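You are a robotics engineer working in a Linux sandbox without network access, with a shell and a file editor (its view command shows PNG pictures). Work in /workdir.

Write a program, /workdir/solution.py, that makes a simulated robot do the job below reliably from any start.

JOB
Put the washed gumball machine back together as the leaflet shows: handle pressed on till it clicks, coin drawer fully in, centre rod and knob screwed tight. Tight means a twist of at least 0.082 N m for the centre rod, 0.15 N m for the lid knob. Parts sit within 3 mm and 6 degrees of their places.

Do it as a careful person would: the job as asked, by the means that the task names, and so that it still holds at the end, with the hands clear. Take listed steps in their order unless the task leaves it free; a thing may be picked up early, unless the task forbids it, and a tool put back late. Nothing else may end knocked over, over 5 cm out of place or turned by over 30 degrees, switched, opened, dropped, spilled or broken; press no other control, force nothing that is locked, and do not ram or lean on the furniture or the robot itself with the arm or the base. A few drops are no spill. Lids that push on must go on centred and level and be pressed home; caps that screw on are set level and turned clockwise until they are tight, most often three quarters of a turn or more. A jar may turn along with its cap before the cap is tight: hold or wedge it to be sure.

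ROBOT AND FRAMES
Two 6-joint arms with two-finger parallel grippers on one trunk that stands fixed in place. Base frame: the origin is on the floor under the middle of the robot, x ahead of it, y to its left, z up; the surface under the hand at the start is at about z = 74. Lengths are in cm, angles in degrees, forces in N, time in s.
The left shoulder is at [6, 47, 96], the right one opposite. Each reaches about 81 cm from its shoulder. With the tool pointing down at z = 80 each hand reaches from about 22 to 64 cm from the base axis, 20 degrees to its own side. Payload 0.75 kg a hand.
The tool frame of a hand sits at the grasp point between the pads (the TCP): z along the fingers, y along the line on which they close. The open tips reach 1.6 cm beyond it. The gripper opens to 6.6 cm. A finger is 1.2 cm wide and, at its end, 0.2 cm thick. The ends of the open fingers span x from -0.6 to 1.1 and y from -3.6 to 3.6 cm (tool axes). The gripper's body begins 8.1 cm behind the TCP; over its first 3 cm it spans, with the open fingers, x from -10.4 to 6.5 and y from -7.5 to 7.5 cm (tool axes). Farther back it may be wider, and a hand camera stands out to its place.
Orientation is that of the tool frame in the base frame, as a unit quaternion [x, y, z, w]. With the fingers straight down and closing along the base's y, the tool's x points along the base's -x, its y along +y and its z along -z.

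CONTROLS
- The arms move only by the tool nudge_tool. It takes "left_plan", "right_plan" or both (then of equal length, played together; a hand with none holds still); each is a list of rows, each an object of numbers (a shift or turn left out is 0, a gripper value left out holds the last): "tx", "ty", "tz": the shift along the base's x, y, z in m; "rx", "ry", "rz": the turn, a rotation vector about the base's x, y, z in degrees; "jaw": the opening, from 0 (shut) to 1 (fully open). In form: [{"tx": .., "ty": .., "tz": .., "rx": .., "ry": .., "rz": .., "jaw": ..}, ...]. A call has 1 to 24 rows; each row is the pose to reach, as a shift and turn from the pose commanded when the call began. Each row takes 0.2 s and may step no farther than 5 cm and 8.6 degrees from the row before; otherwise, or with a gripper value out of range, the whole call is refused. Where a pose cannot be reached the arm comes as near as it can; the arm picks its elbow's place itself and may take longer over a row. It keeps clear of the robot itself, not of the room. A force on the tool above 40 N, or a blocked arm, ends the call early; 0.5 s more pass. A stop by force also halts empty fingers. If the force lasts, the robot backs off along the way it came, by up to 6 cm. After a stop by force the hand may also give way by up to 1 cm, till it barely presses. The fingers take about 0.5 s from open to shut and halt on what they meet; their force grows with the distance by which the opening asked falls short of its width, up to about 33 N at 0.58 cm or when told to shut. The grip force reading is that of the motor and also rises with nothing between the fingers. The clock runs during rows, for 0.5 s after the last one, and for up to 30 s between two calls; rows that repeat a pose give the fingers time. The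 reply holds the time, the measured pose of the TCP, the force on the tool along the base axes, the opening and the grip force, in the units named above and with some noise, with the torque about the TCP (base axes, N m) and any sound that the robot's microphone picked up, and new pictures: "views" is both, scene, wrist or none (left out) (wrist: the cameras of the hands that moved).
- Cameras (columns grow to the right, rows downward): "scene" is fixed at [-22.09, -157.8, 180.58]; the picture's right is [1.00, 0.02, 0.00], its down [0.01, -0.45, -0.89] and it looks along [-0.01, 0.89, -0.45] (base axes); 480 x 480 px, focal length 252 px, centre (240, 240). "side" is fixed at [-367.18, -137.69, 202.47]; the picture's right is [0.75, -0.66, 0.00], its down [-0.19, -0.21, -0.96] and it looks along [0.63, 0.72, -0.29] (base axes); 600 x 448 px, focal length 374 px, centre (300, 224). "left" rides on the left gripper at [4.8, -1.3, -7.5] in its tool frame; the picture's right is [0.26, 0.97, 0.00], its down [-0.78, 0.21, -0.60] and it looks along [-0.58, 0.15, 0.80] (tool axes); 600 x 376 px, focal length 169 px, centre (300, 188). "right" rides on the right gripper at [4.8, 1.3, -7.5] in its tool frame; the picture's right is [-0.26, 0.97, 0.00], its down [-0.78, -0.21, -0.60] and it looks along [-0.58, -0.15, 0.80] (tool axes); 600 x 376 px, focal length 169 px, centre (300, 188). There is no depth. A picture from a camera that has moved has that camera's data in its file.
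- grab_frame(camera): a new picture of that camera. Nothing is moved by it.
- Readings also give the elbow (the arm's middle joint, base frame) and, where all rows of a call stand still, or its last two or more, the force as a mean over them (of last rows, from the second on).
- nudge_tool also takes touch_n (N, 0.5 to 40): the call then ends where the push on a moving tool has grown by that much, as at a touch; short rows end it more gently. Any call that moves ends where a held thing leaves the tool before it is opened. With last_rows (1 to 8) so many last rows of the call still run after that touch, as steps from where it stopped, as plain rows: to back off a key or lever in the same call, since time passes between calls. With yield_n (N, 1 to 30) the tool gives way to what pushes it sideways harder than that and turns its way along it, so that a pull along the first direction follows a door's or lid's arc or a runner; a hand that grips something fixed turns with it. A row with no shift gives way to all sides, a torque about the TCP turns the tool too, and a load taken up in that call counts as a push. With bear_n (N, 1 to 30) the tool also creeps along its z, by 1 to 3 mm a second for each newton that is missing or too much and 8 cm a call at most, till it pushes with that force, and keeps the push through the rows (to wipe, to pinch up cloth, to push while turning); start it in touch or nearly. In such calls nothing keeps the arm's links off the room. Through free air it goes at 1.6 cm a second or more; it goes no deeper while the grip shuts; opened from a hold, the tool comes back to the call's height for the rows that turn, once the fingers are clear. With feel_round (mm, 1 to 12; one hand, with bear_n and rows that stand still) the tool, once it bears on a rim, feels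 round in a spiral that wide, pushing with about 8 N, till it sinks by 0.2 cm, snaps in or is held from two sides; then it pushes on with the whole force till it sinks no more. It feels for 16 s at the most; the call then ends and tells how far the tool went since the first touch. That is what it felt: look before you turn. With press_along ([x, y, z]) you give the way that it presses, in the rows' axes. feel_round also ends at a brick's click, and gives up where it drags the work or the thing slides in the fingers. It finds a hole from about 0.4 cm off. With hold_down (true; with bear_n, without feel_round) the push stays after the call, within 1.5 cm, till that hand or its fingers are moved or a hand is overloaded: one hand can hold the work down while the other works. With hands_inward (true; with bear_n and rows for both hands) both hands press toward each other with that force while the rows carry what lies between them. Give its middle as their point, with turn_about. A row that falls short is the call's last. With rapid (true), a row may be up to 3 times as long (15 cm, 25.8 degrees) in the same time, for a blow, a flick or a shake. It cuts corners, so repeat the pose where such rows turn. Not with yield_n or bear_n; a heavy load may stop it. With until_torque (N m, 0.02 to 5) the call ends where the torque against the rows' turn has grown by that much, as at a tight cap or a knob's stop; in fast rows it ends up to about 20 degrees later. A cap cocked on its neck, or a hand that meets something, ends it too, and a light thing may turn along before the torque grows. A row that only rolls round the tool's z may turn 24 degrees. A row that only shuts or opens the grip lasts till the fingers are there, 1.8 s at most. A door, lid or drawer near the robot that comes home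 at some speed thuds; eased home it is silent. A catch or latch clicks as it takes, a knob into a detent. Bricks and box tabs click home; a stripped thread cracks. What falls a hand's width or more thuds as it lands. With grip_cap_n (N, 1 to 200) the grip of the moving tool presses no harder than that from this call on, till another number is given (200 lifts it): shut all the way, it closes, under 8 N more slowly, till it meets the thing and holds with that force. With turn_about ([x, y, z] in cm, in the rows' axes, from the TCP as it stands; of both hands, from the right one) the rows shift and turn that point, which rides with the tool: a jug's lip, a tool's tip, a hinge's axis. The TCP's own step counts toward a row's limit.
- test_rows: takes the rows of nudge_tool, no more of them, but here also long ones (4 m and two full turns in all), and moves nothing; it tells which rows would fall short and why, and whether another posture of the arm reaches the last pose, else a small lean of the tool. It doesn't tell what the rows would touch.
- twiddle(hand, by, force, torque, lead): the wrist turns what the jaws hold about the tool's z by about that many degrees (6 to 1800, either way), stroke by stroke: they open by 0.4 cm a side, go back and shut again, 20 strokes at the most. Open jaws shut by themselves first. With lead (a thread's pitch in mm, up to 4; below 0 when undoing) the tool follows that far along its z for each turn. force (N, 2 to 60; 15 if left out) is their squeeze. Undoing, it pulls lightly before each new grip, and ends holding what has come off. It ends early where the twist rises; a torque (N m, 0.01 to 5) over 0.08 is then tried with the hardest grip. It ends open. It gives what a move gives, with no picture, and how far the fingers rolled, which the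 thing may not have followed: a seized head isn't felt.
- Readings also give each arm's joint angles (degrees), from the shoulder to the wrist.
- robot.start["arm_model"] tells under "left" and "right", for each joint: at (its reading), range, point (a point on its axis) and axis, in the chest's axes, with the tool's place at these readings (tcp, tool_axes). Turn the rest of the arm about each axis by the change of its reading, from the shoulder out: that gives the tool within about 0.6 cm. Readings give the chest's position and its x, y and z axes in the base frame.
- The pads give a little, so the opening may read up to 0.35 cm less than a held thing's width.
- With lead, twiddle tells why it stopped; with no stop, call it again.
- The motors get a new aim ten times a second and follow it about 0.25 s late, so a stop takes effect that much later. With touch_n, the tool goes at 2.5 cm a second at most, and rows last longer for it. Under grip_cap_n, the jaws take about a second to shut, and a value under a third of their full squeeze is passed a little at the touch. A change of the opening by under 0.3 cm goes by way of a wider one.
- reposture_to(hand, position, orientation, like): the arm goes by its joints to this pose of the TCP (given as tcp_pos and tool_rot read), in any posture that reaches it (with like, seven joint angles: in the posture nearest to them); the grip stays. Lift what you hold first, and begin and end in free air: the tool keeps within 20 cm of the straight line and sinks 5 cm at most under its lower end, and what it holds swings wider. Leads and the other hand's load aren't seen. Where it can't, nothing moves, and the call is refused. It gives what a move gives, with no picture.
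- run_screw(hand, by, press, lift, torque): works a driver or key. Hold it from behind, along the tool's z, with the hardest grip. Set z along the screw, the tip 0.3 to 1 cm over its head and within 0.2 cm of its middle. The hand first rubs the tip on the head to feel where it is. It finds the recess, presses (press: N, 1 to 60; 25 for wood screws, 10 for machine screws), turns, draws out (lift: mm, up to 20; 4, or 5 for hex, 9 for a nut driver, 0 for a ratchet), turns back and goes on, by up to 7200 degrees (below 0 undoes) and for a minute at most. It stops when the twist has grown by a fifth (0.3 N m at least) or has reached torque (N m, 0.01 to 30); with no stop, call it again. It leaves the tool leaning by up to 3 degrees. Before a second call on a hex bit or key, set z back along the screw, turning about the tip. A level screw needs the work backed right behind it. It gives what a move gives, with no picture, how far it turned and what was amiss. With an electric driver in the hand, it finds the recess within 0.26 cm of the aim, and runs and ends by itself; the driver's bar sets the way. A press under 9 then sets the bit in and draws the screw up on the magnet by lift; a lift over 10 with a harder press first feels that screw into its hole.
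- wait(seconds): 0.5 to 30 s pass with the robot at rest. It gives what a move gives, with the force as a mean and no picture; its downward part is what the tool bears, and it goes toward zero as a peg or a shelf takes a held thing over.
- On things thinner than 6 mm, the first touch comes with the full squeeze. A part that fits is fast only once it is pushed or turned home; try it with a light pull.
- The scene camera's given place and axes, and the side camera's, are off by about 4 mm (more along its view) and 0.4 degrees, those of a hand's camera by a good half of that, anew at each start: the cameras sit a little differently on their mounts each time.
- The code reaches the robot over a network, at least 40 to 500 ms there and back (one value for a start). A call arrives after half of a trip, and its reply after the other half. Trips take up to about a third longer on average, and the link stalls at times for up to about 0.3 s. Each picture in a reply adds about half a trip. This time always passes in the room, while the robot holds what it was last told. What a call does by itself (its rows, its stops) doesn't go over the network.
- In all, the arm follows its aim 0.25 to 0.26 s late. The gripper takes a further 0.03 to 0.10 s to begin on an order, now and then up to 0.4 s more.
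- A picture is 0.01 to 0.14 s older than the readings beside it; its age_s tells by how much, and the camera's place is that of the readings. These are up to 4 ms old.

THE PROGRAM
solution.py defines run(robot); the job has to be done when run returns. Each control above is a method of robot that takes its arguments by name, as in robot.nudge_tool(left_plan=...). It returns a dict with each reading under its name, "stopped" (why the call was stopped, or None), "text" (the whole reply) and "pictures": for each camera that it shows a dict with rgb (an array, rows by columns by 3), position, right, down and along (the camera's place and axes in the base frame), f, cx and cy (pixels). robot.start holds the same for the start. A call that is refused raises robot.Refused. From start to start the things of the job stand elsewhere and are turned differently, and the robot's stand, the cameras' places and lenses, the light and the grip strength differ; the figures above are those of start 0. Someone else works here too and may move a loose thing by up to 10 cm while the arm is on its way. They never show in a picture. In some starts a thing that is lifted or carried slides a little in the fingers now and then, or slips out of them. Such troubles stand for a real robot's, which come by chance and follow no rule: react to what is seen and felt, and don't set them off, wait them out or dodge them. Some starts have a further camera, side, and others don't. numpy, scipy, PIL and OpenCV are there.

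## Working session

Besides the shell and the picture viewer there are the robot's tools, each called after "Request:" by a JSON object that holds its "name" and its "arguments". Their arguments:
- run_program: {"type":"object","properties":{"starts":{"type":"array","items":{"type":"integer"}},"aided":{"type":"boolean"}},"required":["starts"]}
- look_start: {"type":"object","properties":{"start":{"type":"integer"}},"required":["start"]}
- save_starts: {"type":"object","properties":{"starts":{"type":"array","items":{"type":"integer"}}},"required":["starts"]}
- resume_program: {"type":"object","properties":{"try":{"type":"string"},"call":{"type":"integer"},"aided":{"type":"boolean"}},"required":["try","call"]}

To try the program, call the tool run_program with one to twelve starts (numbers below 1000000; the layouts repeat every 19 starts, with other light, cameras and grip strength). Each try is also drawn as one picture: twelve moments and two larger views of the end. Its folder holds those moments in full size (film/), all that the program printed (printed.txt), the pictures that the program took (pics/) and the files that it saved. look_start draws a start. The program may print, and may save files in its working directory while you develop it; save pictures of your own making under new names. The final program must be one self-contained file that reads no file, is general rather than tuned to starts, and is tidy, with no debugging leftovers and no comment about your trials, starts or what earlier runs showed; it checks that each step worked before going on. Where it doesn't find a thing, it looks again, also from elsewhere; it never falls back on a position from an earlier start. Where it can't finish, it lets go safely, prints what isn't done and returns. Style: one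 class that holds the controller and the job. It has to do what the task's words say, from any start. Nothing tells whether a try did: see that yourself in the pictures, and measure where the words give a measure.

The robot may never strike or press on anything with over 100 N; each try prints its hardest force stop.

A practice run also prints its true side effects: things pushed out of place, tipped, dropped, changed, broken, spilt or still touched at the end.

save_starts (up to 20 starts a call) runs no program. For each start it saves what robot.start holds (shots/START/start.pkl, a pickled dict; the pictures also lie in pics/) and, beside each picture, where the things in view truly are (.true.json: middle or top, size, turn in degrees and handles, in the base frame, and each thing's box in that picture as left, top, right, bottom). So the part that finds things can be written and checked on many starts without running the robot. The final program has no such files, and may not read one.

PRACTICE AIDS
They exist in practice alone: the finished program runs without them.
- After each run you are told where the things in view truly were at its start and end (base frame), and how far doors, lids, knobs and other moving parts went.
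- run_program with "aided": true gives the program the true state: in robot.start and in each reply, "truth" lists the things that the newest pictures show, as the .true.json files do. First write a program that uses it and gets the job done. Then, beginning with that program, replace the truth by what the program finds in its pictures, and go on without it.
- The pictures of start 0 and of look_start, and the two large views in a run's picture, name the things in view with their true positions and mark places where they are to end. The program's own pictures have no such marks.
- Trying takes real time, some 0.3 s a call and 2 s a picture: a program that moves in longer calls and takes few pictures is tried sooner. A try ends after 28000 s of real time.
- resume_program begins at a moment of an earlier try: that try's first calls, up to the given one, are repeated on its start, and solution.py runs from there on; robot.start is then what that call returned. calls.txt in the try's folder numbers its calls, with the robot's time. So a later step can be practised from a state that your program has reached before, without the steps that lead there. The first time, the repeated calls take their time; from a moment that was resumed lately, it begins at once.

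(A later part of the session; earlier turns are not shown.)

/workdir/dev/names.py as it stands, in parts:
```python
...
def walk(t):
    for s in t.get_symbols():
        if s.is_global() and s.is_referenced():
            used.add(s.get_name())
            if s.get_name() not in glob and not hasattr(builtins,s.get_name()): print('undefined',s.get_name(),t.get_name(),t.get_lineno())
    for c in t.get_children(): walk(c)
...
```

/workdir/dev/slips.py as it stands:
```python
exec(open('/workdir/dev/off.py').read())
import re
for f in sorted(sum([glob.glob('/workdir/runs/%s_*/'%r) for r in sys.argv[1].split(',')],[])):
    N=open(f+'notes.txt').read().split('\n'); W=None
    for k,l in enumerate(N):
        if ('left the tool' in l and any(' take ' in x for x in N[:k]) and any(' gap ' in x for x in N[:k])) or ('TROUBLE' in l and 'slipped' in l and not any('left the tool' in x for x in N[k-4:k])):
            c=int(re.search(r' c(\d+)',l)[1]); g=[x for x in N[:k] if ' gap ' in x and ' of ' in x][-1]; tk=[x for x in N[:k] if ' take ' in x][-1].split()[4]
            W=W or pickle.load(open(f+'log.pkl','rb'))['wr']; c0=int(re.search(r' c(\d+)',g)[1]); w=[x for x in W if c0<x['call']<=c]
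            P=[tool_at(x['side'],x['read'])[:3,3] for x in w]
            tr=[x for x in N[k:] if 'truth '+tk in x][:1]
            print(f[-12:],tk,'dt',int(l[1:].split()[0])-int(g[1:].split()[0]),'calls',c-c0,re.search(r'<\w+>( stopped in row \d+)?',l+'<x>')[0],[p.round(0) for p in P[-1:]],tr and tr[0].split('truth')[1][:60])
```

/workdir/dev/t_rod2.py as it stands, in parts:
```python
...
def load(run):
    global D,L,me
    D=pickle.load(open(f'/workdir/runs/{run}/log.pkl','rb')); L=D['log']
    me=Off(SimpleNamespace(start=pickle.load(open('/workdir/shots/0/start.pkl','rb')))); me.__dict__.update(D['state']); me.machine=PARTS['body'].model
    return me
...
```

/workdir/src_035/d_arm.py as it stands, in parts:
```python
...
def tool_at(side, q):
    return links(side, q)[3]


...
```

```bash
cd /workdir; python3 - <<'E'
import glob,re
rows=[]
for f in sorted(glob.glob('runs/03[1-7]_start*/notes.txt')):
    N=open(f).read().split('\n')
    for k,l in enumerate(N):
        if ' take globe' in l:
            t0=int(l[1:].split()[0]); lean=float(l.split('lean')[1].split()[0]); side=l.split()[5]
            gap=hold=None; res='?'
            for m in N[k+1:]:
                if ' gap ' in m and ' of ' in m and gap is None: gap=float(m.split('gap')[1].split()[0]); tg=int(m[1:].split()[0])
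                if 'fetched globe' in m: hold=m.split('hold')[1]
                if 'TROUBLE' in m: res=m.split('TROUBLE')[1][:40]+' dt%s'%(int(m[1:].split()[0])-tg if gap else ''); break
                if 'DONE globe' in m: res='done'; break
                if ' take ' in m: res='next take'; break
            rows.append((lean,f[5:16],side,gap,hold,res))
for r in sorted(rows,key=lambda r:r[:2]): print(*r)
E
python3 dev/slips.py 034,036,037 | cut -c1-170
```

```text
0.0 034_start61 left None None  the globe is not where it was lose < lo dt
0.0 034_start61 left 0.37 None next take
0.0 037_start80 left 0.36 None next take
10.0 031_start38 left 0.35 None next take
10.0 031_start50 right 0.33  [ 0.02  0.06 -0.15 -0.08 -0.43 -0.11] done
10.0 031_start53 right 0.33  [-0.29  0.07  0.04  0.03  1.49 -0.38] done
10.0 032_start0/ left 0.22 None next take
10.0 033_start4/ left 0.35 None next take
10.0 034_start57 left 0.27 None next take
10.0 034_start61 left 0.37  [ 0.11 -0.01  0.04 -0.37 -0.25  0.43] done
10.0 036_start72 right 0.3  [-0.09 -0.19  0.08 -1.41  0.22 -0.18] done
10.0 036_start76 left 0.31 None next take
10.0 037_start79 left 0.36 None next take
20.0 031_start38 left 0.31  [-0.03 -0.26  0.15 -2.08  0.65  0.38] done
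20.0 031_start53 right 0.38 None next take
20.0 034_start58 left 0.26  [-0.03 -0.4   0.1  -3.06  0.51  0.64] done
20.0 035_start3/ left 0.47  [-0.14 -0.97  0.28 -6.28  0.35  1.02] done
20.0 036_start72 right 0.36 None next take
20.0 036_start77 left 0.37  [ 0.08 -0.1   0.07 -1.17 -0.42  0.07] done
30.0 031_start44 left 0.36  [ 0.03 -0.76  0.35 -5.32  0.71  1.41] done
30.0 031_start52 left 0.44  [ 0.03 -0.68  0.24 -4.63 -0.46 -2.03] done
30.0 031_start54 left 0.3  [ 0.02 -0.52  0.13 -3.51 -0.61 -1.12] done
30.0 031_start55 left 0.45  [-0.23 -0.98  0.47 -6.56  1.31  2.18] done
30.0 034_start57 left 0.41  [ 0.17 -0.49  0.18 -3.39 -1.03 -1.05] done
30.0 034_start59 left 0.44  [-0.02 -0.91  0.35 -6.02  0.66  2.33] done
30.0 034_start60 left 0.42  [ 0.05 -0.67  0.26 -4.52 -0.56 -1.81] done
30.0 034_start62 left 0.45  [-0.03 -0.96  0.5  -6.66  0.66  2.88] done
30.0 034_start63 left 0.4 None  the globe slipped out of the fingers lo dt2
30.0 034_start63 left 0.32  [ 0.1  -0.71  0.31 -4.84  0.37  2.61] done
30.0 034_start64 left 0.35  [ 0.08 -1.01  0.46 -6.72  0.24  2.86] done
30.0 034_start66 left 0.43  [-0.16 -1.14  0.57 -7.34  1.1   2.57] done
30.0 035_start6/ right 0.39  [-0.02 -0.23  0.02 -1.73  0.39  0.16] done
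30.0 036_start67 left 0.45  [ 0.13 -0.66  0.32 -4.42 -0.71 -0.74] done
30.0 036_start68 left 0.48  [-0.37 -1.19  0.69 -7.43  4.73  3.9 ]  no free way for the left arm route < ro dt3
30.0 036_start71 left 0.34  [-0.04 -0.07 -0.   -0.89 -0.05 -0.21] done
30.0 036_start73 left 0.49  [-0.24 -0.29  0.24 -1.61  0.21 -0.92]  no free way for the left arm route < ro dt3
30.0 036_start74 left 0.41  [-0.05 -0.44  0.03 -3.29  0.01  0.46] done
30.0 036_start75 left 0.41  [-0.04 -0.72  0.27 -4.82  0.69  2.15] done
30.0 036_start76 left 0.53  [ 0.16 -0.89  0.45 -6.   -1.47 -3.07] done
30.0 036_start78 left 0.39  [-0.   -0.69  0.28 -4.67 -0.69 -2.06]  the globe slipped out of the fingers lo dt7
30.0 036_start78 left 0.38 None  the globe slipped out of the fingers lo dt3
30.0 036_start78 left 0.41  [ 0.11 -0.6   0.17 -4.06 -1.11 -2.28] done
30.0 037_start80 left None None  the globe was missed lose < lose < take dt
30.0 037_start80 left None None  the globe was missed lose < lose < take dt
30.0 037_start80 left 0.64  [ 0.08 -1.43  0.72 -9.07 -0.93 -2.83] done
30.0 037_start83 left 0.37  [-0.1  -0.45  0.17 -3.23  0.85  1.35] done
30.0 037_start86 left 0.42  [-0.08 -1.15  0.49 -7.62  0.96  2.77]  the globe slipped out of the fingers lo dt7
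30.0 037_start86 left None None  the globe is not where it was lose < lo dt
30.0 037_start86 left None None  the globe is not where it was lose < lo dt
30.0 037_start86 left None None  the globe is not where it was lose < lo dt
30.0 037_start86 left None None  the globe is not where it was lose < lo dt
30.0 037_start86 left None None  the globe is not where it was lose < lo dt
30.0 037_start86 left None None  the globe is not where it was lose < lo dt
40.0 031_start50 right None None  the globe was missed lose < lose < take dt
40.0 031_start50 right None None  the globe was missed lose < lose < take dt
40.0 031_start50 right 0.42 None next take
40.0 031_start51 left 0.4  [-0.2  -0.3   0.05 -2.29 -0.18 -2.33] done
40.0 035_start6/ left 0.4  [-0.05 -0.38  0.09 -2.87 -1.11 -3.71]  the globe lies askew install < install  dt57
40.0 036_start69 right 0.37  [-0.11 -0.07 -0.19 -0.84  0.08 -0.04]  no free way for the right arm route < r dt3
40.0 036_start69 right 0.39  [-0.02 -0.46  0.07 -3.11 -0.31 -1.81]  no free way for the right arm route < r dt2
40.0 036_start69 right 0.42  [ 0.05 -0.42  0.06 -2.95  0.57  1.85]  no free way for the right arm route < r dt3
40.0 036_start69 right 0.42  [ 0.01 -0.44  0.06 -2.93 -0.53 -1.66]  no free way for the right arm route < r dt2
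40.0 036_start69 right 0.42  [-0.06 -0.45  0.06 -3.05  1.01  1.74]  no free way for the right arm route < r dt3
40.0 036_start70 left 0.41  [ 0.11 -0.53  0.17 -3.79  0.64  3.52] done
40.0 037_start68 left 0.4  [-0.09 -0.45  0.06 -3.05 -0.42 -1.92] done
40.0 037_start69 right 0.42  [-0.12 -0.68  0.23 -4.4  -0.22 -2.88] done
40.0 037_start71 left 0.42  [ 0.05 -0.62  0.23 -4.24 -1.55 -3.3 ] done
40.0 037_start73 left 0.43  [ 0.09 -0.68  0.21 -4.39 -1.35 -2.87] done
40.0 037_start79 left 0.57  [-0.02 -1.01  0.46 -6.51 -1.51 -4.41] done
40.0 037_start81 left 0.39  [-0.02 -0.42  0.06 -2.85 -0.83 -2.02] done
40.0 037_start82 left 0.38  [ 0.19 -0.55  0.15 -4.11  0.57  3.57] done
40.0 037_start84 right 0.32  [-0.15 -0.26 -0.04 -2.24 -0.65 -2.32] done
40.0 037_start85 left 0.41  [ 0.17 -1.06  0.36 -5.89  1.83  5.14] done
47.0 035_start5/ left None None  the globe was missed lose < lose < take dt
47.0 035_start5/ left 0.47  [-0.39 -0.02 -0.1  -0.2   0.47 -0.92] done
47.0 036_start69 left 0.43  [ 0.24 -0.42  0.05 -3.07  0.75  4.34] done
54.0 034_start65 left 0.43  [-0.34  0.37 -0.32  1.78 -0.01 -1.45] done
54.0 037_start84 left 0.44  [-0.59  0.19 -0.36  0.6   4.32  0.55]  the globe slipped out of the fingers lo dt8
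034_start58/ lid dt 0 calls 1 <nudge_tool> stopped in row 9 []  lid [44.7, 28.4, 75.1] yaw -84.00 tilt 0 [74.0, 76.3]
034_start59/ knob dt 2 calls 3 <nudge_tool> stopped in row 11 [array([ 36., -22.,  79.])]  knob [44.0, -13.1, 75.3] yaw 50.00 tilt 87 [73.4, 77.1]
034_start59/ knob dt 0 calls 1 <nudge_tool> stopped in row 9 []  knob [58.7, -4.1, 74.9] yaw -93.00 tilt 180 [74.0, 75.8]
034_start63/ globe dt 0 calls 1 <nudge_tool> stopped in row 9 []  globe [61.1, 13.2, 79.0] yaw 152.00 tilt 0 [74.0, 84.0]
036_start67/ plate dt 2 calls 3 <nudge_tool> stopped in row 11 [array([ 35., -30.,  78.])]  plate [33.4, -29.4, 74.8] yaw 41.00 tilt 0 [74.0, 75.7]
036_start67/ wheel dt 0 calls 1 <nudge_tool> stopped in row 9 []  wheel [30.3, 15.1, 75.0] yaw 18.00 tilt 0 [74.0, 76.0]
036_start69/ drawer dt 3 calls 3 <nudge_tool> stopped in row 9 [array([ 53., -56.,  79.])]  drawer [49.9, -50.4, 75.3] yaw -10.00 tilt 0 [74.0, 76.7]
036_start78/ globe dt 3 calls 3 <nudge_tool> stopped in row 10 [array([55., 20., 88.])]  globe [53.1, 22.7, 79.0] yaw 65.00 tilt 0 [74.0, 84.0]
036_start78/ globe dt 0 calls 1 <nudge_tool> stopped in row 9 []  globe [51.0, 24.7, 79.0] yaw 66.00 tilt 0 [74.0, 84.0]
037_start68/ lid dt 2 calls 3 <nudge_tool> stopped in row 11 [array([37., 39., 80.])]  lid [40.3, 32.6, 75.1] yaw 179.00 tilt 0 [74.0, 76.3]
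037_start69/ wheel dt 2 calls 3 <nudge_tool> stopped in row 9 [array([36., -2., 80.])]  wheel [36.1, -0.8, 75.0] yaw -10.00 tilt 0 [74.0, 76.0]
037_start71/ drawer dt 0 calls 1 <nudge_tool> stopped in row 9 []  drawer [48.3, -3.7, 75.3] yaw 86.00 tilt 0 [74.0, 76.7]
037_start84/ globe dt 3 calls 3 <nudge_tool> [array([71., 11., 87.])]  globe [58.5, -0.4, 79.0] yaw 139.00 tilt 0 [74.0, 84.0]
037_start86/ globe dt 2 calls 3 <nudge_tool> stopped in row 11 [array([51., 22., 88.])]  globe [26.0, 18.5, 79.0] yaw -163.00 tilt 180 [74.0, 84.0]
```

```bash
cd /workdir; sed -n '/def send/,/def route/p' src/g_core.py | head -230
```

```text
    def send(self, arm, aims, gap=None, turn_limit=8.3, **options):
        """Rows that aim the joints at these readings. Tells whether they ran to their end."""
        corners = np.r_[[arm.aim], aims]
        poses = tool_at(arm.side, corners)
        steps = step_between(poses[:-1], poses[1:])
        turns = np.maximum(norm(steps[:, 3:]), np.abs(np.diff(corners, axis=0)).max(1))
        pieces = np.maximum(norm(steps[:, :3]) / 4.8, turns / turn_limit).astype(int) + 1
        aims = np.concatenate([np.linspace(a, b, n + 1)[1:] for a, b, n in zip(corners, aims, pieces)])
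        for rows in np.array_split(aims, -(-len(aims) // 24)):
            origin, poses = tool_at(arm.side, arm.aim), tool_at(arm.side, rows)
            steps = np.c_[(poses[:, :3, 3] - origin[:3, 3]) / 100, rotvec(poses @ inverse(origin))]
            plan = [dict(zip(('tx', 'ty', 'tz', 'rx', 'ry', 'rz'), step.tolist())) for step in steps]
            if gap is not None:
                plan[0]['jaw'], gap = float(np.clip(gap / OPEN, 0, 1)), None
            known = arm.aim_known
            self.command('nudge_tool', arm, **{arm.side + '_plan': plan}, **options)
            if self.reply['stopped']:
                return False
            if 'out of reach' not in self.reply['text']:
                arm.aim, arm.aim_known = rows[-1], known
        return True

    def slack(self, arm, q):
        """By how much the joints' aim must differ from their readings for the arm to bear only itself."""
        return arm.friction[:, 0] + DROOP * gravity_loads(arm.side, q)

    def follow(self, arm, path, gap=None, free=True, force=(0, 0, 0)):
        """Moves through rows of joint angles, each aim leading by the friction that the joint has to overcome."""
        if not arm.aim_known:
            self.reposture(arm, self.angles(arm))
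        readings, way, ways = self.readings_for(arm, path), np.zeros(6), []
        steps = np.diff(np.r_[[arm.read], readings], axis=0)
        for step, ahead in zip(steps, np.cumsum(steps[::-1], 0)[::-1]):
            way = np.where(np.abs(step) + np.abs(ahead) > 0.03, np.sign(step), way)
            ways.append(way)
        play = arm.friction[:, 1] + DRAG * np.abs(gravity_loads(arm.side, readings))
        push = lead_for(arm.side, readings[-1], force)
        aims = readings + self.slack(arm, readings) + np.array(ways) * play
        rest = readings[-1] + self.slack(arm, readings[-1]) + push
        aims = np.r_[aims, aims[-1] + np.outer([0.33, 0.67, 1], push)] if push.any() else aims
        done = self.send(arm, np.r_[aims, aims[-1:], aims[-1:], [rest]], gap)
        if done and free and arm.aim_known:
            self.learn_friction(arm, way, readings[-1] - arm.read, np.abs(steps).sum(0))
            arm.aim_known = np.abs(readings[-1] - arm.read).max() < 1.5
        return done

    def learn_friction(self, arm, way, shortfall, distance):
        """Kalman step for the middle and half width of each joint's dead band."""
        doubt = arm.friction_doubt + np.diag([1, 0.3]) * (PLAY ** 2 * (0.01 + 0.08 * min(distance.max() / 20, 1)))[:, None, None]
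        slope = np.stack([np.abs(way), way], 1)
        cross = (doubt @ slope[..., None])[..., 0]
        gain = cross / (dot(slope, cross) + 0.13 ** 2 + (0.1 * min(distance.max() / 10, 1)) ** 2)[:, None]
        arm.friction += gain * np.clip(shortfall, -0.6, 0.6)[:, None]
        arm.friction = np.c_[np.clip(arm.friction[:, 0], -1.3, 1.3), np.clip(arm.friction[:, 1], 0.2 * PLAY, 2 * PLAY)]
        arm.friction_doubt = doubt - gain[:, :, None] * cross[:, None]

    def paced(self, arm, corners, pace):
        """Rows along a line through joint space, at most pace cm apart, that start and end gently."""
        part = np.linspace(0, 1, 41)[1:, None]
        q = np.concatenate([corners[:1]] + [a + part * (b - a) for a, b in zip(corners, corners[1:])])
        tools = tool_at(arm.side, q)
        steps = step_between(tools[:-1], tools[1:])
        rows = np.max([norm(steps[:, :3]) / pace, norm(steps[:, 3:]) / min(2 * pace, 6.5),
                       np.abs(np.diff(q, axis=0)).max(1) / 8], 0)
        rows = np.r_[0, np.cumsum(rows + 1e-9)]
        count = int(np.ceil(rows[-1])) + 2 * (rows[-1] > 1.5)
        speed = np.minimum(np.minimum(np.arange(1, count + 1), np.arange(count, 0, -1)) / 3, 1)
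        at = np.cumsum(speed) / speed.sum() * rows[-1]
        return np.stack([np.interp(at, rows, joint) for joint in q.T], 1)

    def line(self, arm, start, end, q=None):
        """Joint angles along a straight line of the tool."""
        step = step_between(start, end)
        count = int(max(norm(step[:3]) / 2, norm(step[3:]) / 6)) + 2
        path = [self.angles(arm) if q is None else q]
        for tool in moved(start, np.linspace(0, 1, count)[:, None] * step):
            path.append(posture_near(arm.side, tool, path[-1]))
        return np.array(path[1:])

    def slide(self, arm, tool, pace=1.5, gap=None, free=True, force=(0, 0, 0)):
        """Moves the tool along a straight line, and then pushes with the force."""
        path = self.line(arm, self.tool(arm), tool)
        if leeway(path).min() < -9:
            raise RuntimeError('a short move lies out of reach')
        return self.follow(arm, self.paced(arm, path, pace), gap, free, force)

    def settle(self, arm, tool, point=PINCH, within=0.05, axes=np.eye(3), tries=7, free=True):
        """Corrects the tool's pose till a point of it (tool frame) lies within the given distances along the axes."""
        weights = np.eye(6) / 0.7
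        weights[:3, :3] = tool[:3, :3].T @ axes / within
        for _ in range(tries):
            q = self.angles(arm)
            miss = step_between(tool_at(arm.side, q + np.r_[np.zeros((1, 6)), np.eye(6)]) @ pose(point), tool @ pose(point)) @ weights
            if norm(miss[0, :3]) < 1 and norm(miss[0, 3:]) < 1.3:
                break
            slope, effort = (miss[0] - miss[1:]).T, np.diag([0.1, 0.3, 0.3, 0.3, 0.3, 0.3])
            for stiff in (1e4, 0):
                step = np.linalg.solve(slope.T @ slope + effort + np.diag([0, stiff, 0, 0, 0, 0]), slope.T @ miss[0])
                if norm((miss[0] - slope @ step)[3:]) < 0.9:
                    break
            step = np.where(np.abs(step) < 0.025, 0, step)
            self.follow(arm, self.paced(arm, np.array([q, q + step]), 0.5), free=free)

    def roll(self, arm, angle, turn_limit=23, **options):
        """Turns the hand clockwise about its own axis, by the last joint alone."""
        return self.send(arm, np.tile(arm.aim + (0, 0, 0, 0, 0, SIDES[arm.side] * angle), (3, 1)), None, turn_limit, **options)

    def grip(self, arm, gap, force=200):
        """Opens or shuts the fingers without moving the arm."""
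        self.send(arm, np.tile(arm.aim, (3, 1)), gap, grip_cap_n=force)

    # ------------------------------------------------------------ calibration
    # The unknowns are each arm's errors, the table's height and the spots (x, y, heading) where parts were seen.

    def new_spot(self, name, place, doubt=(2, 2, 30), lie=None):
        """From now on the part counts as lying about at this pose; earlier sightings stay with its old spot."""
        if lie is None:
            lie = self.spots[name].lie if name in self.spots else PARTS[name].lies[0]
        flat = place @ inverse(lie)
        values = [flat[0, 3], flat[1, 3], heading(flat)]
        self.spots[name] = SimpleNamespace(at=len(self.estimate) + np.arange(3), lie=lie)
        self.guess, self.estimate = np.r_[self.guess, values], np.r_[self.estimate, values]
        self.guess_doubt = np.r_[self.guess_doubt, doubt]
        self.covariance = np.pad(self.covariance, (0, 3))
        self.covariance[-3:, -3:] = np.diag(np.square(doubt))

    def spot_in_machine(self, name, place):
        """Gives a part a spot at a pose that is not flat on the table."""
        self.new_spot(name, place, (0.2, 0.2, 3), spin(Z, -heading(place)) @ shift(*-place[:2, 3], -self.estimate[36]) @ place)

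    def where(self, name):
        if name in self.fitted:
            return self.where('body') @ PARTS[name].seat
        x, y, angle = self.estimate[self.spots[name].at]
        return shift(x, y, self.estimate[36]) @ spin(Z, angle) @ self.spots[name].lie

    def middle(self, name):
        """The place on the table under a part's middle."""
        return np.r_[self.estimate[self.spots[name].at[:2]], TABLE]

    def in_machine(self, name):
        return not any(np.array_equal(self.spots[name].lie, lie) for lie in PARTS[name].lies)

    def tumbled(self, name):
        return is_tumbled(self.where(name)) and not self.in_machine(name)

    def wobble(self, name):
        return seen_from(self.spots[name].lie, WOBBLE) * self.tumbled(name) * (4 if name == 'rod' else 1)

    def camera(self, view):
        arm = self.arms[view.side]
        return moved(tool_at(arm.side, self.angles(arm, view.read)) @ arm.mount, self.estimate[arm.errors][12:])

    def mount(self, arm):
        return moved(arm.mount, self.estimate[arm.errors][12:])

    def expected(self, arm, read, at, lie):
        """Poses of spots in the camera's frame, their slopes by the unknowns that matter, and those unknowns."""
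        unknowns = np.c_[np.tile(np.r_[arm.errors, 36], (len(at), 1)), at]
        v = self.estimate[unknowns] + np.r_[np.zeros((1, 22)), np.eye(22)][:, None] * 0.01
        camera = moved(tool_at(arm.side, true_angles(arm.side, v, read)) @ arm.mount, v[..., 12:18])
        seen = inverse(camera) @ shift(v[..., 19], v[..., 20], v[..., 18]) @ spin(Z, v[..., 21]) @ lie
        return seen[0], np.moveaxis(step_between(seen[0], seen[1:]), 0, -1) / 0.01, unknowns

    def foresee(self, arm, read, name):
        """Where a part should show in the camera's frame at these readings, and the doubt of that."""
        spot = self.spots[name]
        seen, slope, unknowns = self.expected(arm, read, np.tile(spot.at, (len(read), 1)), spot.lie)
        return seen, slope @ self.covariance[np.ix_(unknowns[0], unknowns[0])] @ np.swapaxes(slope, 1, 2)

    def record(self, view, name, found):
        noise = seen_from(found.seen, READING_NOISE) + 4 * self.wobble(name)
        knowledge = found.knowledge @ np.linalg.inv(np.eye(6) + noise @ found.knowledge)
        self.sightings.append(SimpleNamespace(side=view.side, read=view.read, spot=self.spots[name], seen=found.seen,
                                              knowledge=(knowledge + knowledge.T) / 2))
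        for _ in range(3):
            self.improve_estimate()

    def improve_estimate(self):
        """One robust Gauss-Newton step over all sightings."""
        normal = np.diag(self.guess_doubt ** -2.0)
        pull = normal @ (self.guess - self.estimate)
        for arm in self.arms.values():
            own = [s for s in self.sightings if s.side == arm.side]
            if not own:
                continue
            seen, slopes, unknowns = self.expected(arm, *(np.array(v) for v in zip(*[(s.read, s.spot.at, s.spot.lie) for s in own])))
            misses = step_between(seen, np.array([s.seen for s in own]))
            for s, slope, index, miss in zip(own, slopes, unknowns, misses):
                s.misfit = miss @ s.knowledge @ miss
                weight = s.knowledge / (1 + getattr(s, 'tried', 0) * s.misfit / 25)
                s.tried = 1
                normal[np.ix_(index, index)] += slope.T @ weight @ slope
                pull[index] += slope.T @ weight @ miss
        self.covariance = np.linalg.inv(normal)
        self.estimate = self.estimate + self.covariance @ pull

    # ------------------------------------------------------------ looking

    def view_of(self, arm, picture):
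        return SimpleNamespace(side=arm.side, read=arm.read, focal=picture['f'],
                               centre=np.array([picture['cx'], picture['cy']]) - 0.5,
                               image=cv2.GaussianBlur(picture['rgb'].astype(np.float32), (0, 0), 0.6),
                               mask=np.zeros(picture['rgb'].shape[:2], np.uint8))

    def find_mount(self, arm, picture):
        tool = inverse(given_pose(picture)) @ tool_at(arm.side, arm.read)
        arm.lens = self.view_of(arm, picture)
        found = fit(arm.lens, sampled(finger_shape(arm.gap), 0.15), tool, seen_from(tool, spread(0.25, 0.2)))
        arm.mount = inverse(found.seen if found.worth > 0.5 else tool)
        arm.lens.mask = finger_mask(arm.lens, arm.mount, 0)

    def picture(self, arm):
        view = self.view_of(arm, self.robot.grab_frame(camera=arm.side)['pictures'][arm.side])
        view.mask = finger_mask(view, self.mount(arm), arm.gap)
        return view

    def blockers(self, view, name, seen):
        """Triangles, in the camera's frame, of the other parts that may stand in front of one that has pose seen."""
        arm, back = self.arms[view.side], inverse(self.camera(view))
        faces = [NO_FACES]
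        if arm.held not in (None, name):
            faces.append(carry(inverse(self.mount(arm)) @ arm.hold, PARTS[arm.held].model['faces']))
        for other in set(self.lying()) - self.lost - {name}:
            there = back @ self.where(other)
            if norm(np.cross(there[:3, 3], unit(seen[:3, 3]))) < 14 and there[2, 3] < seen[2, 3] + 12:
                faces.append(carry(there, self.model_of(other)['faces']))
        return np.concatenate(faces)

    def model_of(self, name):
```

```bash
cd /workdir; export OMP_NUM_THREADS=1; python3 - <<'E'
exec(open('/workdir/dev/off.py').read())
W=pickle.load(open('runs/037_start86/log.pkl','rb'))['wr']
for x in W:
    if 540<=x['call']<=548:
        print(x['call'],x['side'],x['ok'],x['held'],tool_at(x['side'],x['read'])[:3,3].round(1),x['rows'].shape)
        if x['call']==544:
            r=x['rows']
            print(r.round(1) if r.ndim==2 else r[:,:3,3].round(1))
E
sed -n 619,626p runs/037_start86/notes.txt | cut -c1-300; ls runs/037_start86 runs/037_start86/film
```

```text
540 left True None [51.2 22.3 85.1] (4, 6)
541 left True None [51.1 22.2 85.1] (3, 6)
542 left True globe [50.8 22.2 87.7] (9, 6)
546 left True None [ 43.8   9.5 100.1] (4, 6)
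547 left True None [ 43.9   9.5 100.2] (3, 6)
548 left True None [ 44.3  10.9 102.4] (8, 6)
[1132 c543 p133]    fit globe pic 132 score 0.20 weight 234.14 share 0.66 off [ 0.23  1.29  0.1   7.2  -1.15  0.04] sd [0.1 0.6 0.1 3.4 0.7 0.3]
[1132 c543 p133]    fit globe pic 132 score 0.30 weight 118.67 share 0.36 off [ 0.07  0.18 -0.02  2.43 -0.61 -0.18] sd [0.1 0.6 0.1 3.4 0.7 0.3]
[1132 c543 p133]   fetched globe hold [-0.08 -1.15  0.49 -7.62  0.96  2.77]
[1132 c544 p133]   <nudge_tool> stopped in row 11 (left hand): the held thing left the tool; the commanded pose is now the measured one
[1137 c544 p133]   gaps [2.3, 0.02]
[1137 c544 p133] TROUBLE the globe slipped out of the fingers lose < lose < lose_hold < command < send
[1143 c548 p133] FIND globe
[1146 c550 p134]      examine [47.61  8.29] worth 0.14 ev -56.91 lie [0] 0.77
runs/037_start86:
calls.txt
film
film.png
log.pkl
notes.txt
pics
printed.txt
solution.py

runs/037_start86/film:
00_0s.png
01_42s.png
02_123s.png
03_182s.png
04_258s.png
05_361s.png
06_562s.png
07_781s.png
08_1016s.png
09_1192s.png
10_1399s.png
11_1608s.png
```

```bash
cd /workdir; sed -n '1,/def send/p' src/g_core.py; sed -n '/def model_of/,$p' src/g_core.py
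```

```text
# ---------------------------------------------------------------- the controller and the job

ARM_DOUBT = np.r_[1.5, 1.5, 1.5, 3, 3, 3, 0, 0.05, 0.3, 0.5, 0.5, 0, 0.04, 0.04, 0.06, 0.2, 0.2, 0.2] + 1e-4
READING_NOISE = spread(0.04, 0.15)
# Doubts of a held part's pose: as just gripped, at rest, after sliding and after swivelling in the pinch.
GRIPPED, STILL = spread(0.08, 0.04, 0.08, 0.8, 1.5, 0.8), spread(0.06, 0.01, 0.06, 0.1, 1.2, 0.1)
SLID, SWUNG = spread(0.3, 0.02, 0.3, 0.4, 2.5, 0.4), spread(0.08, 0.02, 0.08, 0.3, 3.5, 0.3)
WOBBLE = spread(0.1, 2.5)  # doubt of how a tumbled part lies
SIDE_PARTS = ('drawer', 'chute', 'plate', 'handle')
STAGES = (['drawer'], ['chute', 'plate', 'handle'], ['wheel', 'baffle', 'rod', 'ring', 'globe', 'lid', 'knob'])
SWEEP = 9  # how far the machine reaches from its axis
PARKED = np.array([5, -35, 105, 0, 90, 0.])


class Assembler:
    """Finds the parts, calibrates the arms on them, and assembles the machine. A step that fails raises RuntimeError."""

    def __init__(self, robot):
        self.robot = robot
        self.random = np.random.default_rng(1)
        self.arms = {side: SimpleNamespace(side=side, errors=slice(18 * k, 18 * k + 18), held=None, job=None, friction=np.c_[np.zeros(6), PLAY],
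                                           friction_doubt=np.diag([0.25, 0.1]) * PLAY[:, None, None] ** 2)
                     for k, side in enumerate(SIDES)}
        self.clicks, self.handle_clicked = 0, False
        self.take_readings(robot.start)
        self.guess = np.r_[np.zeros(36), TABLE]
        self.guess_doubt = np.r_[ARM_DOUBT, ARM_DOUBT, 0.3]
        self.estimate, self.covariance = self.guess.copy(), np.diag(self.guess_doubt ** 2)
        self.sightings, self.spots, self.fitted, self.ignored, self.lost = [], {}, [], [], set()
        self.machine, self.setbacks, self.absences, self.homes, self.under_way = PARTS['body'].model, [], [], {}, None
        self.turn_evidence, self.touched = {}, set()
        self.views, self.backdrop, self.unknown = [], shift(70, 0, TABLE) @ spin(Y, 25), [solid((20, 120), 100, (0, TABLE + 15))]
        for arm in self.arms.values():
            arm.aim, arm.aim_known = arm.read, False
            self.find_mount(arm, robot.start['pictures'][arm.side])

    # ------------------------------------------------------------ readings and plain moves

    def take_readings(self, reply):
        self.reply = reply
        self.clicks += any(word in reply['text'].partition('heard:')[2].split('\n')[0] for word in ('snap', 'click'))
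        for side, arm in self.arms.items():
            arm.read, arm.gap = read_angles(side, reply), reply[side + '_finger_gap']

    def angles(self, arm, read=None):
        return true_angles(arm.side, self.estimate[arm.errors], arm.read if read is None else read)

    def readings_for(self, arm, q):
        return q - (self.angles(arm, q) - q)

    def tool(self, arm):
        return tool_at(arm.side, self.angles(arm))

    def other(self, arm):
        return next(a for a in self.arms.values() if a is not arm)

    def command(self, control, arm, **arguments):
        """Calls a control that moves the arm by itself, after which its aim is known only roughly."""
        self.take_readings(getattr(self.robot, control)(**arguments))
        arm.aim, arm.aim_known = arm.read, False
        if arm.held and ('left the tool' in (self.reply['stopped'] or '') or arm.gap < min(0.12, arm.held_gap - 0.25)):
            self.lose_hold(arm)

    def lose_hold(self, arm):
        name, arm.held, arm.job = arm.held, None, None
        self.new_spot(name, self.tool(arm) @ arm.hold)
        self.lose(name, 'slipped out of the fingers')

    def lose(self, name, why):
        """Ends the step; the part has to be found again."""
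        self.lost |= {name, 'rest'} if name == 'rod' else {name}
        self.views = []
        raise RuntimeError('the %s %s' % (PARTS[name].title, why))

    def send(self, arm, aims, gap=None, turn_limit=8.3, **options):
    def model_of(self, name):
        return self.machine if name == 'body' else PARTS[name].model

    def lying(self):
        """The parts that lie on the table."""
        held = [arm.held for arm in self.arms.values()]
        return [name for name in self.spots if name not in held and name not in self.fitted]

    def measure(self, view, name):
        """Fits a part on the table in a picture. Gives its pose as this camera sees it, or None if it is not there."""
        seen, doubt = (v[0] for v in self.foresee(self.arms[view.side], view.read[None], name))
        doubt = 2 * (doubt + seen_from(seen, READING_NOISE)) + self.wobble(name)
        found = fit(view, self.model_of(name), seen, doubt, self.blockers(view, name, seen))
        if not convincing(found):
            return None
        self.record(view, name, found)
        return self.camera(view) @ found.seen

    def check_turn(self, view, name):
        """A part may look much alike after a quarter or half turn. Adds up the evidence for each, till one clearly leads."""
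        (seen,), (doubt,) = self.foresee(self.arms[view.side], view.read[None], name)
        turns, blockers = spin(Z, np.arange(0, 360, 90)), self.blockers(view, name, seen)
        fits = [fit(view, self.model_of(name), seen @ t, seen_from(t, 2 * doubt + spread(0.2, 0.5)), blockers) for t in turns]
        evidence = self.turn_evidence.pop(name) + np.array([found.evidence for found in fits]) * any(map(convincing, fits))
        best = evidence.argmax()
        if evidence[best] < np.sort(evidence)[-2] + 60:
            self.turn_evidence[name] = np.roll(evidence, -best)
        if best:
            self.new_spot(name, self.where(name) @ turns[best], (0.7, 0.7, 6))
            raise RuntimeError('the %s lies another way round' % PARTS[name].title)

    def fit_held(self, view, hold, doubt):
        """Fits the held part; doubt is the covariance of its pose about the fingertips, in the tool's axes."""
        arm = self.arms[view.side]
        seen = inverse(self.mount(arm)) @ hold
        doubt = seen_from(pose(-arm.grasp.pinch) @ hold, doubt) + spread(0, 0, 0, 0, 0, 4) * (arm.held in HUBBED and doubt.any())
        found = fit(view, self.model_of(arm.held), seen, doubt, self.blockers(view, arm.held, seen))
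        found.hold = self.mount(arm) @ found.seen
        return found

    def measure_held(self, view, doubt=None):
        """Checks how the part sits in the hand. Unless a doubt is given, it counts as moved only on clear evidence."""
        arm = self.arms[view.side]
        best = self.fit_held(view, arm.hold, spread(0, 0) if doubt is None else doubt)
        rivals = [(self.fit_held(view, arm.hold, STILL), 0.08)] if doubt is None else []

        def swivelled(axis, angles):
            return pose(arm.grasp.pinch) @ spin(axis, np.outer(angles, (1, -1)).ravel()) @ pose(-arm.grasp.pinch) @ arm.hold

        if arm.held in HANGING:
            rivals += [(self.fit_held(view, hold, GRIPPED), 0.04) for hold in swivelled(X, [1, 3, 5.5, 8])]
        if best.worth < 0.75 * arm.clearness:
            rivals += [(self.fit_held(view, arm.hold, SLID), 0.13)]
            rivals += [(self.fit_held(view, hold, SWUNG), 0.16) for hold in swivelled(Y, [6, 13, 21, 30])]
        weight = max(best.weight, 5)
        best = max([(best, 0)] + rivals, key=lambda rival: rival[0].evidence - rival[1] * weight)[0]
        if best.worth > 0.3:
            arm.hold, arm.clearness = best.hold, max(best.worth, 0.5 * (arm.clearness + best.worth), 0.55)
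        return best.worth > 0.3

    # ------------------------------------------------------------ keeping clear

    def obstacles(self, skip=(), close=None, body=None):
        """Poses and blocks of the table, the robot's stand, what stands behind the parts, and the parts.
        With close, the fingers' ends may come near the table and the parts so named; body puts the machine elsewhere."""
        blocks = [(shift(z=self.estimate[36]), solid(200, 200, (-50, 0)), close is not None and 'close'),
                  (np.eye(4), solid((-30, 19), 67, (0, 84)), None), (self.backdrop, solid((0, 60), 100, 60), None)]
        blocks += [(pose(shoulder(side)), disc(8, -15, 6), 'base') for side in SIDES] + [(np.eye(4), block, None) for block in self.unknown]
        blocks += [(pose(self.where(name)[:3, 3]), disc(PARTS[name].reach + 7, 0, 2 * PARTS[name].solids[0].half[2]), None)
                   for name in self.lost if name in self.spots]
        machine = ['body'] + self.fitted if body is not None else []
        return blocks + [(body @ PARTS[name].seat if name in machine else self.where(name), block, name in (close or ()) and 'close')
                         for name in self.lying() + self.fitted if name not in (*skip, *self.ignored) for block in PARTS[name].solids]

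    def balls(self, arm, gap=None):
        """Balls that cover the hand and what it holds, in the tool's frame."""
        balls = hand_balls(arm.side, arm.gap if gap is None else gap)
        return np.r_[balls, balls_at(arm.held, arm.hold)] if arm.held else balls

    def clearance(self, arm, q, balls, obstacles, alone=False):
        """For each posture, the middles of the arm's balls and how far each is from touching anything."""
        middles, radii = arm_balls(arm.side, q, balls)
        room = np.full(middles.shape[:-1], 30.0)
        low, high = middles.reshape(-1, 3).min(0), middles.reshape(-1, 3).max(0)
        for place, block, kind in obstacles:
            middle = carry(place, block.middle)
            if norm(middle - np.clip(middle, low, high)) < norm(block.half) + 9:
                own = slice(6 * (kind == 'close'), len(balls) if kind == 'base' else None)
                room[..., own] = np.minimum(room[..., own], distance_to(block, carry(inverse(place), middles[..., own, :])))
        if not alone:
            other = self.other(arm)
            theirs, sizes = arm_balls(other.side, self.angles(other), self.balls(other))
            near = norm(theirs - np.clip(theirs, low, high)) < 16
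            if near.any():
                room = np.minimum(room, (norm(middles[..., None, :] - theirs[near]) - sizes[near]).min(-1) - 1)
        return middles, room - radii

    def route(self, arm, goal, balls, care=1.0):
        """Corners of a free path through joint space, found in a road map whose roads are checked as needed."""
        start, obstacles = self.angles(arm), self.obstacles()
        ends, end_room = self.clearance(arm, np.array([start, goal]), balls, obstacles)
        margin = care * np.where(balls_are_fine(balls), 1.8, 2.5)
        lean = angle_between(tool_at(arm.side, np.array([start, goal]))[:, :3, :3] @ arm.hold[:3, 2], Z).max() if arm.held else 0

        def free(q):
            middles, room = self.clearance(arm, q, balls, obstacles)
            needed = np.minimum(margin, (end_room - 0.15 / care + 0.15 * care * norm(middles[:, None] - ends)).min(1))
            upright = arm.held not in TOP_HEAVY or angle_between(tool_at(arm.side, q)[:, :3, :3] @ arm.hold[:3, 2], Z) < lean + 15 / care
            return (room >= needed).all(1) & upright

        def righted(tool):
            if arm.held in TOP_HEAVY and lean < 20:
                top = tool[:3, :3] @ arm.hold[:3, 2]
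                tool[:3, :3] = turn(unit(np.cross(top, Z) + 1e-9) * angle_between(top, Z)) @ tool[:3, :3]
            return tool

        tools = tool_at(arm.side, np.array([start, goal]))
        nodes = [start, goal]
        for part, up, back in product(np.linspace(0, 1, 4 if care == 1 else 7), (0, 3, 7, 12, 18, 26), (0, 7, 15)):
            q = start + part * (goal - start)
            tool = righted(pose(tools[0, :3, 3] + part * (tools[1, :3, 3] - tools[0, :3, 3]), tool_at(arm.side, q)[:3, :3]))
            tool[:3, 3] += up * Z + back * unit((shoulder(arm.side) - tool[:3, 3]) * (1, 1, 0))
            nodes.append(posture_near(arm.side, tool, q))
        for end, back, up in product((0, 1), (2, 5, 9), (0, 3, 8)):
            nodes.append(posture_near(arm.side, shift(z=up) @ tools[end] @ shift(z=-back), nodes[end]))
        for part in self.random.random(120):
            q = start + part * (goal - start) + self.random.normal((0, -15, 0, 0, 0, 0), (15, 15, 20, 25, 25, 30))
            nodes.append(posture_near(arm.side, righted(tool_at(arm.side, q)), q))
        nodes = np.r_[nodes[:2], [q for q in nodes[2:] if leeway(q) > 1] or np.zeros((0, 6))]
        nodes = nodes[free(nodes) | (np.arange(len(nodes)) < 2)]
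        roads = norm((nodes[:, None] - nodes) * (1, 1, 0.8, 0.4, 0.5, 0.3)) + 6 + 25 * (np.outer(nodes[:, 4], nodes[:, 4]) < 0)
        checked = set()
        for _ in range(400):
            way, before = [1], dijkstra(roads, indices=0, return_predecessors=True)[1]
            if before[1] < 0:
                break
            while way[-1]:
                way.append(before[way[-1]])
            for a, b in zip(way, way[1:]):
                if (a, b) not in checked:
                    count = int(roads[a, b] / 1.5) + 2
                    if not free(np.linspace(nodes[a], nodes[b], count)[1:-1]).all():
                        roads[a, b] = roads[b, a] = 0
                        break
                    checked.add((a, b))
            else:
                return nodes[way[::-1]]
        if care > 0.4:
            return self.route(arm, goal, balls, care * 0.6)
        raise RuntimeError('no free way for the %s arm' % arm.side)

    def travel(self, arm, goal, gap=None):
        """Takes the arm to a posture by a free path."""
        for _ in range(3):
            corners = self.route(arm, goal, self.balls(arm, max(arm.gap, gap or 0)))
            flips = np.flatnonzero(corners[1:, 4] * corners[:-1, 4] < 0) + 1
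            for k, leg in enumerate(np.split(corners, flips)):
                if k:
                    self.reposture(arm, leg[0])
                if len(leg) > 1 and not self.follow(arm, self.paced(arm, np.r_[[self.angles(arm)], leg[1:]], 2.5 if arm.held else 3.5), gap):
                    break
            if np.abs(self.angles(arm) - goal).max() < 8:
                return
        raise RuntimeError('the %s arm did not get where it was sent' % arm.side)

    def reposture(self, arm, q):
        """Goes by the joints, which passes the straight wrist and leaves the aim exactly known."""
        aim = self.readings_for(arm, q)
        aim += self.slack(arm, aim)
        tool = tool_at(arm.side, aim)
        try:
            self.command('reposture_to', arm, hand=arm.side, position=tool[:3, 3].tolist(),
                         orientation=Rotation.from_matrix(tool[:3, :3]).as_quat().tolist(), like=np.insert(aim, 2, 0).tolist())
        except self.robot.Refused:
            raise RuntimeError('the %s arm cannot change its posture' % arm.side) from None
        if not self.reply['stopped']:
            arm.aim, arm.aim_known = aim, True

    def park(self, arm):
        if np.abs(self.angles(arm) - PARKED).max() > 8:
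            self.travel(arm, PARKED)

    def effort(self, arm, q):
        """Cost of a posture: the way there, and lack of room for the joints."""
        return (0.02 * norm((q - self.angles(arm)) * (1, 1, 1, 0.6, 0.6, 0.5)) + 3 * np.exp(-np.maximum(leeway(q), 0) / 8)
                + 3 * (q[..., 4] < 0) + 0.00015 * q[..., 3] ** 2)

    def viewpoints(self, arm, target, distances, slopes, azimuths=np.arange(0, 360, 30), margin=2.0):
        """Postures from which the camera has the target in the free part of its picture, and their lines of sight."""
        distance, slope, azimuth, roll = grid(distances, slopes, azimuths, np.arange(0, 360, 30))
        camera = pose(target) @ spin(Z, azimuth) @ spin(Y, 90 + np.array(slope)) @ spin(Z, roll) @ shift(z=-distance)
        tools = camera @ spin(X, -24) @ inverse(self.mount(arm))
        q = postures(arm.side, tools)[0]
        good = np.flatnonzero((leeway(q) > 4) & (tools[:, 2, 2] < -0.2))
        if len(good):
            good = good[self.clearance(arm, q[good], self.balls(arm), self.obstacles())[1].min(1) > margin]
        return q[good], camera[good, :3, 3]
```

```bash
cd /workdir; cat src/*.py > /tmp/final.py; python3 - <<'E'
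import ast,re,collections
s=open('/tmp/final.py').read(); t=ast.parse(s)
names=[]
for n in ast.walk(t):
    if isinstance(n,(ast.FunctionDef,ast.ClassDef)): names.append(n.name)
for n in t.body:
    if isinstance(n,ast.Assign):
        for x in ast.walk(n.targets[0]):
            if isinstance(x,ast.Name): names.append(x.id)
    if isinstance(n,(ast.Import,ast.ImportFrom)): names+= [a.asname or a.name for a in n.names]
for n in names:
    c=len(re.findall(r'\b%s\b'%n,s))
    if c<2: print('unused',n)
# unused args / locals
for f in ast.walk(t):
    if isinstance(f,ast.FunctionDef):
        loads={x.id for x in ast.walk(f) if isinstance(x,ast.Name) and isinstance(x.ctx,ast.Load)}
        for a in f.args.args:
            if a.arg not in loads and a.arg!='self': print('arg',f.name,a.arg)
        for x in ast.walk(f):
            if isinstance(x,ast.Name) and isinstance(x.ctx,ast.Store) and x.id not in loads and x.id!='_': print('local',f.name,x.id)
# attributes stored but never read
st=collections.Counter(); ld=collections.Counter()
for x in ast.walk(t):
    if isinstance(x,ast.Attribute): (st if isinstance(x.ctx,ast.Store) else ld)[x.attr]+=1
    if isinstance(x,ast.Call) and getattr(x.func,'id','')=='SimpleNamespace':
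        for k in x.keywords: st[k.arg]+=1
print([k for k in st if not ld[k]])
print(max(map(len,s.split('\n'))), sum(len(l)>140 for l in s.split('\n')), len(s.split('\n')))
print([l for l in s.split('\n') if 'print(' in l or 'open(' in l or 'truth' in l])
E
cat src/a_head.py | head -40
```

```text
unused __init__
local plan_laying far
['tried']
152 9 2510
["        print('Setback: %s.' % trouble)", "            print('Not done:', ', '.join(PARTS[name].title for names in STAGES for name in names if name not in self.fitted))"]
"""Puts the gumball machine together, guided by part models that are fitted to the hand cameras' pictures.

Lengths are in cm and angles in degrees. A pose is a 4 x 4 matrix; most functions also take stacks of them.
"""
from contextlib import contextmanager
from itertools import product
from types import SimpleNamespace

import cv2
import numpy as np
from scipy.sparse.csgraph import dijkstra
from scipy.spatial import cKDTree
from scipy.spatial.transform import Rotation

X, Y, Z = np.eye(3)
TABLE = 74.0


# ---------------------------------------------------------------- poses

def norm(v):
    return np.linalg.norm(v, axis=-1)


def dot(a, b):
    return (a * b).sum(-1)


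def unit(v):
    return v / np.maximum(norm(v), 1e-9)[..., None]


def wrap(angle, period=360):
    return (angle + period / 2) % period - period / 2


def angle_between(a, b):
    return np.degrees(np.arccos(np.clip(dot(unit(a), unit(b)), -1, 1)))
```

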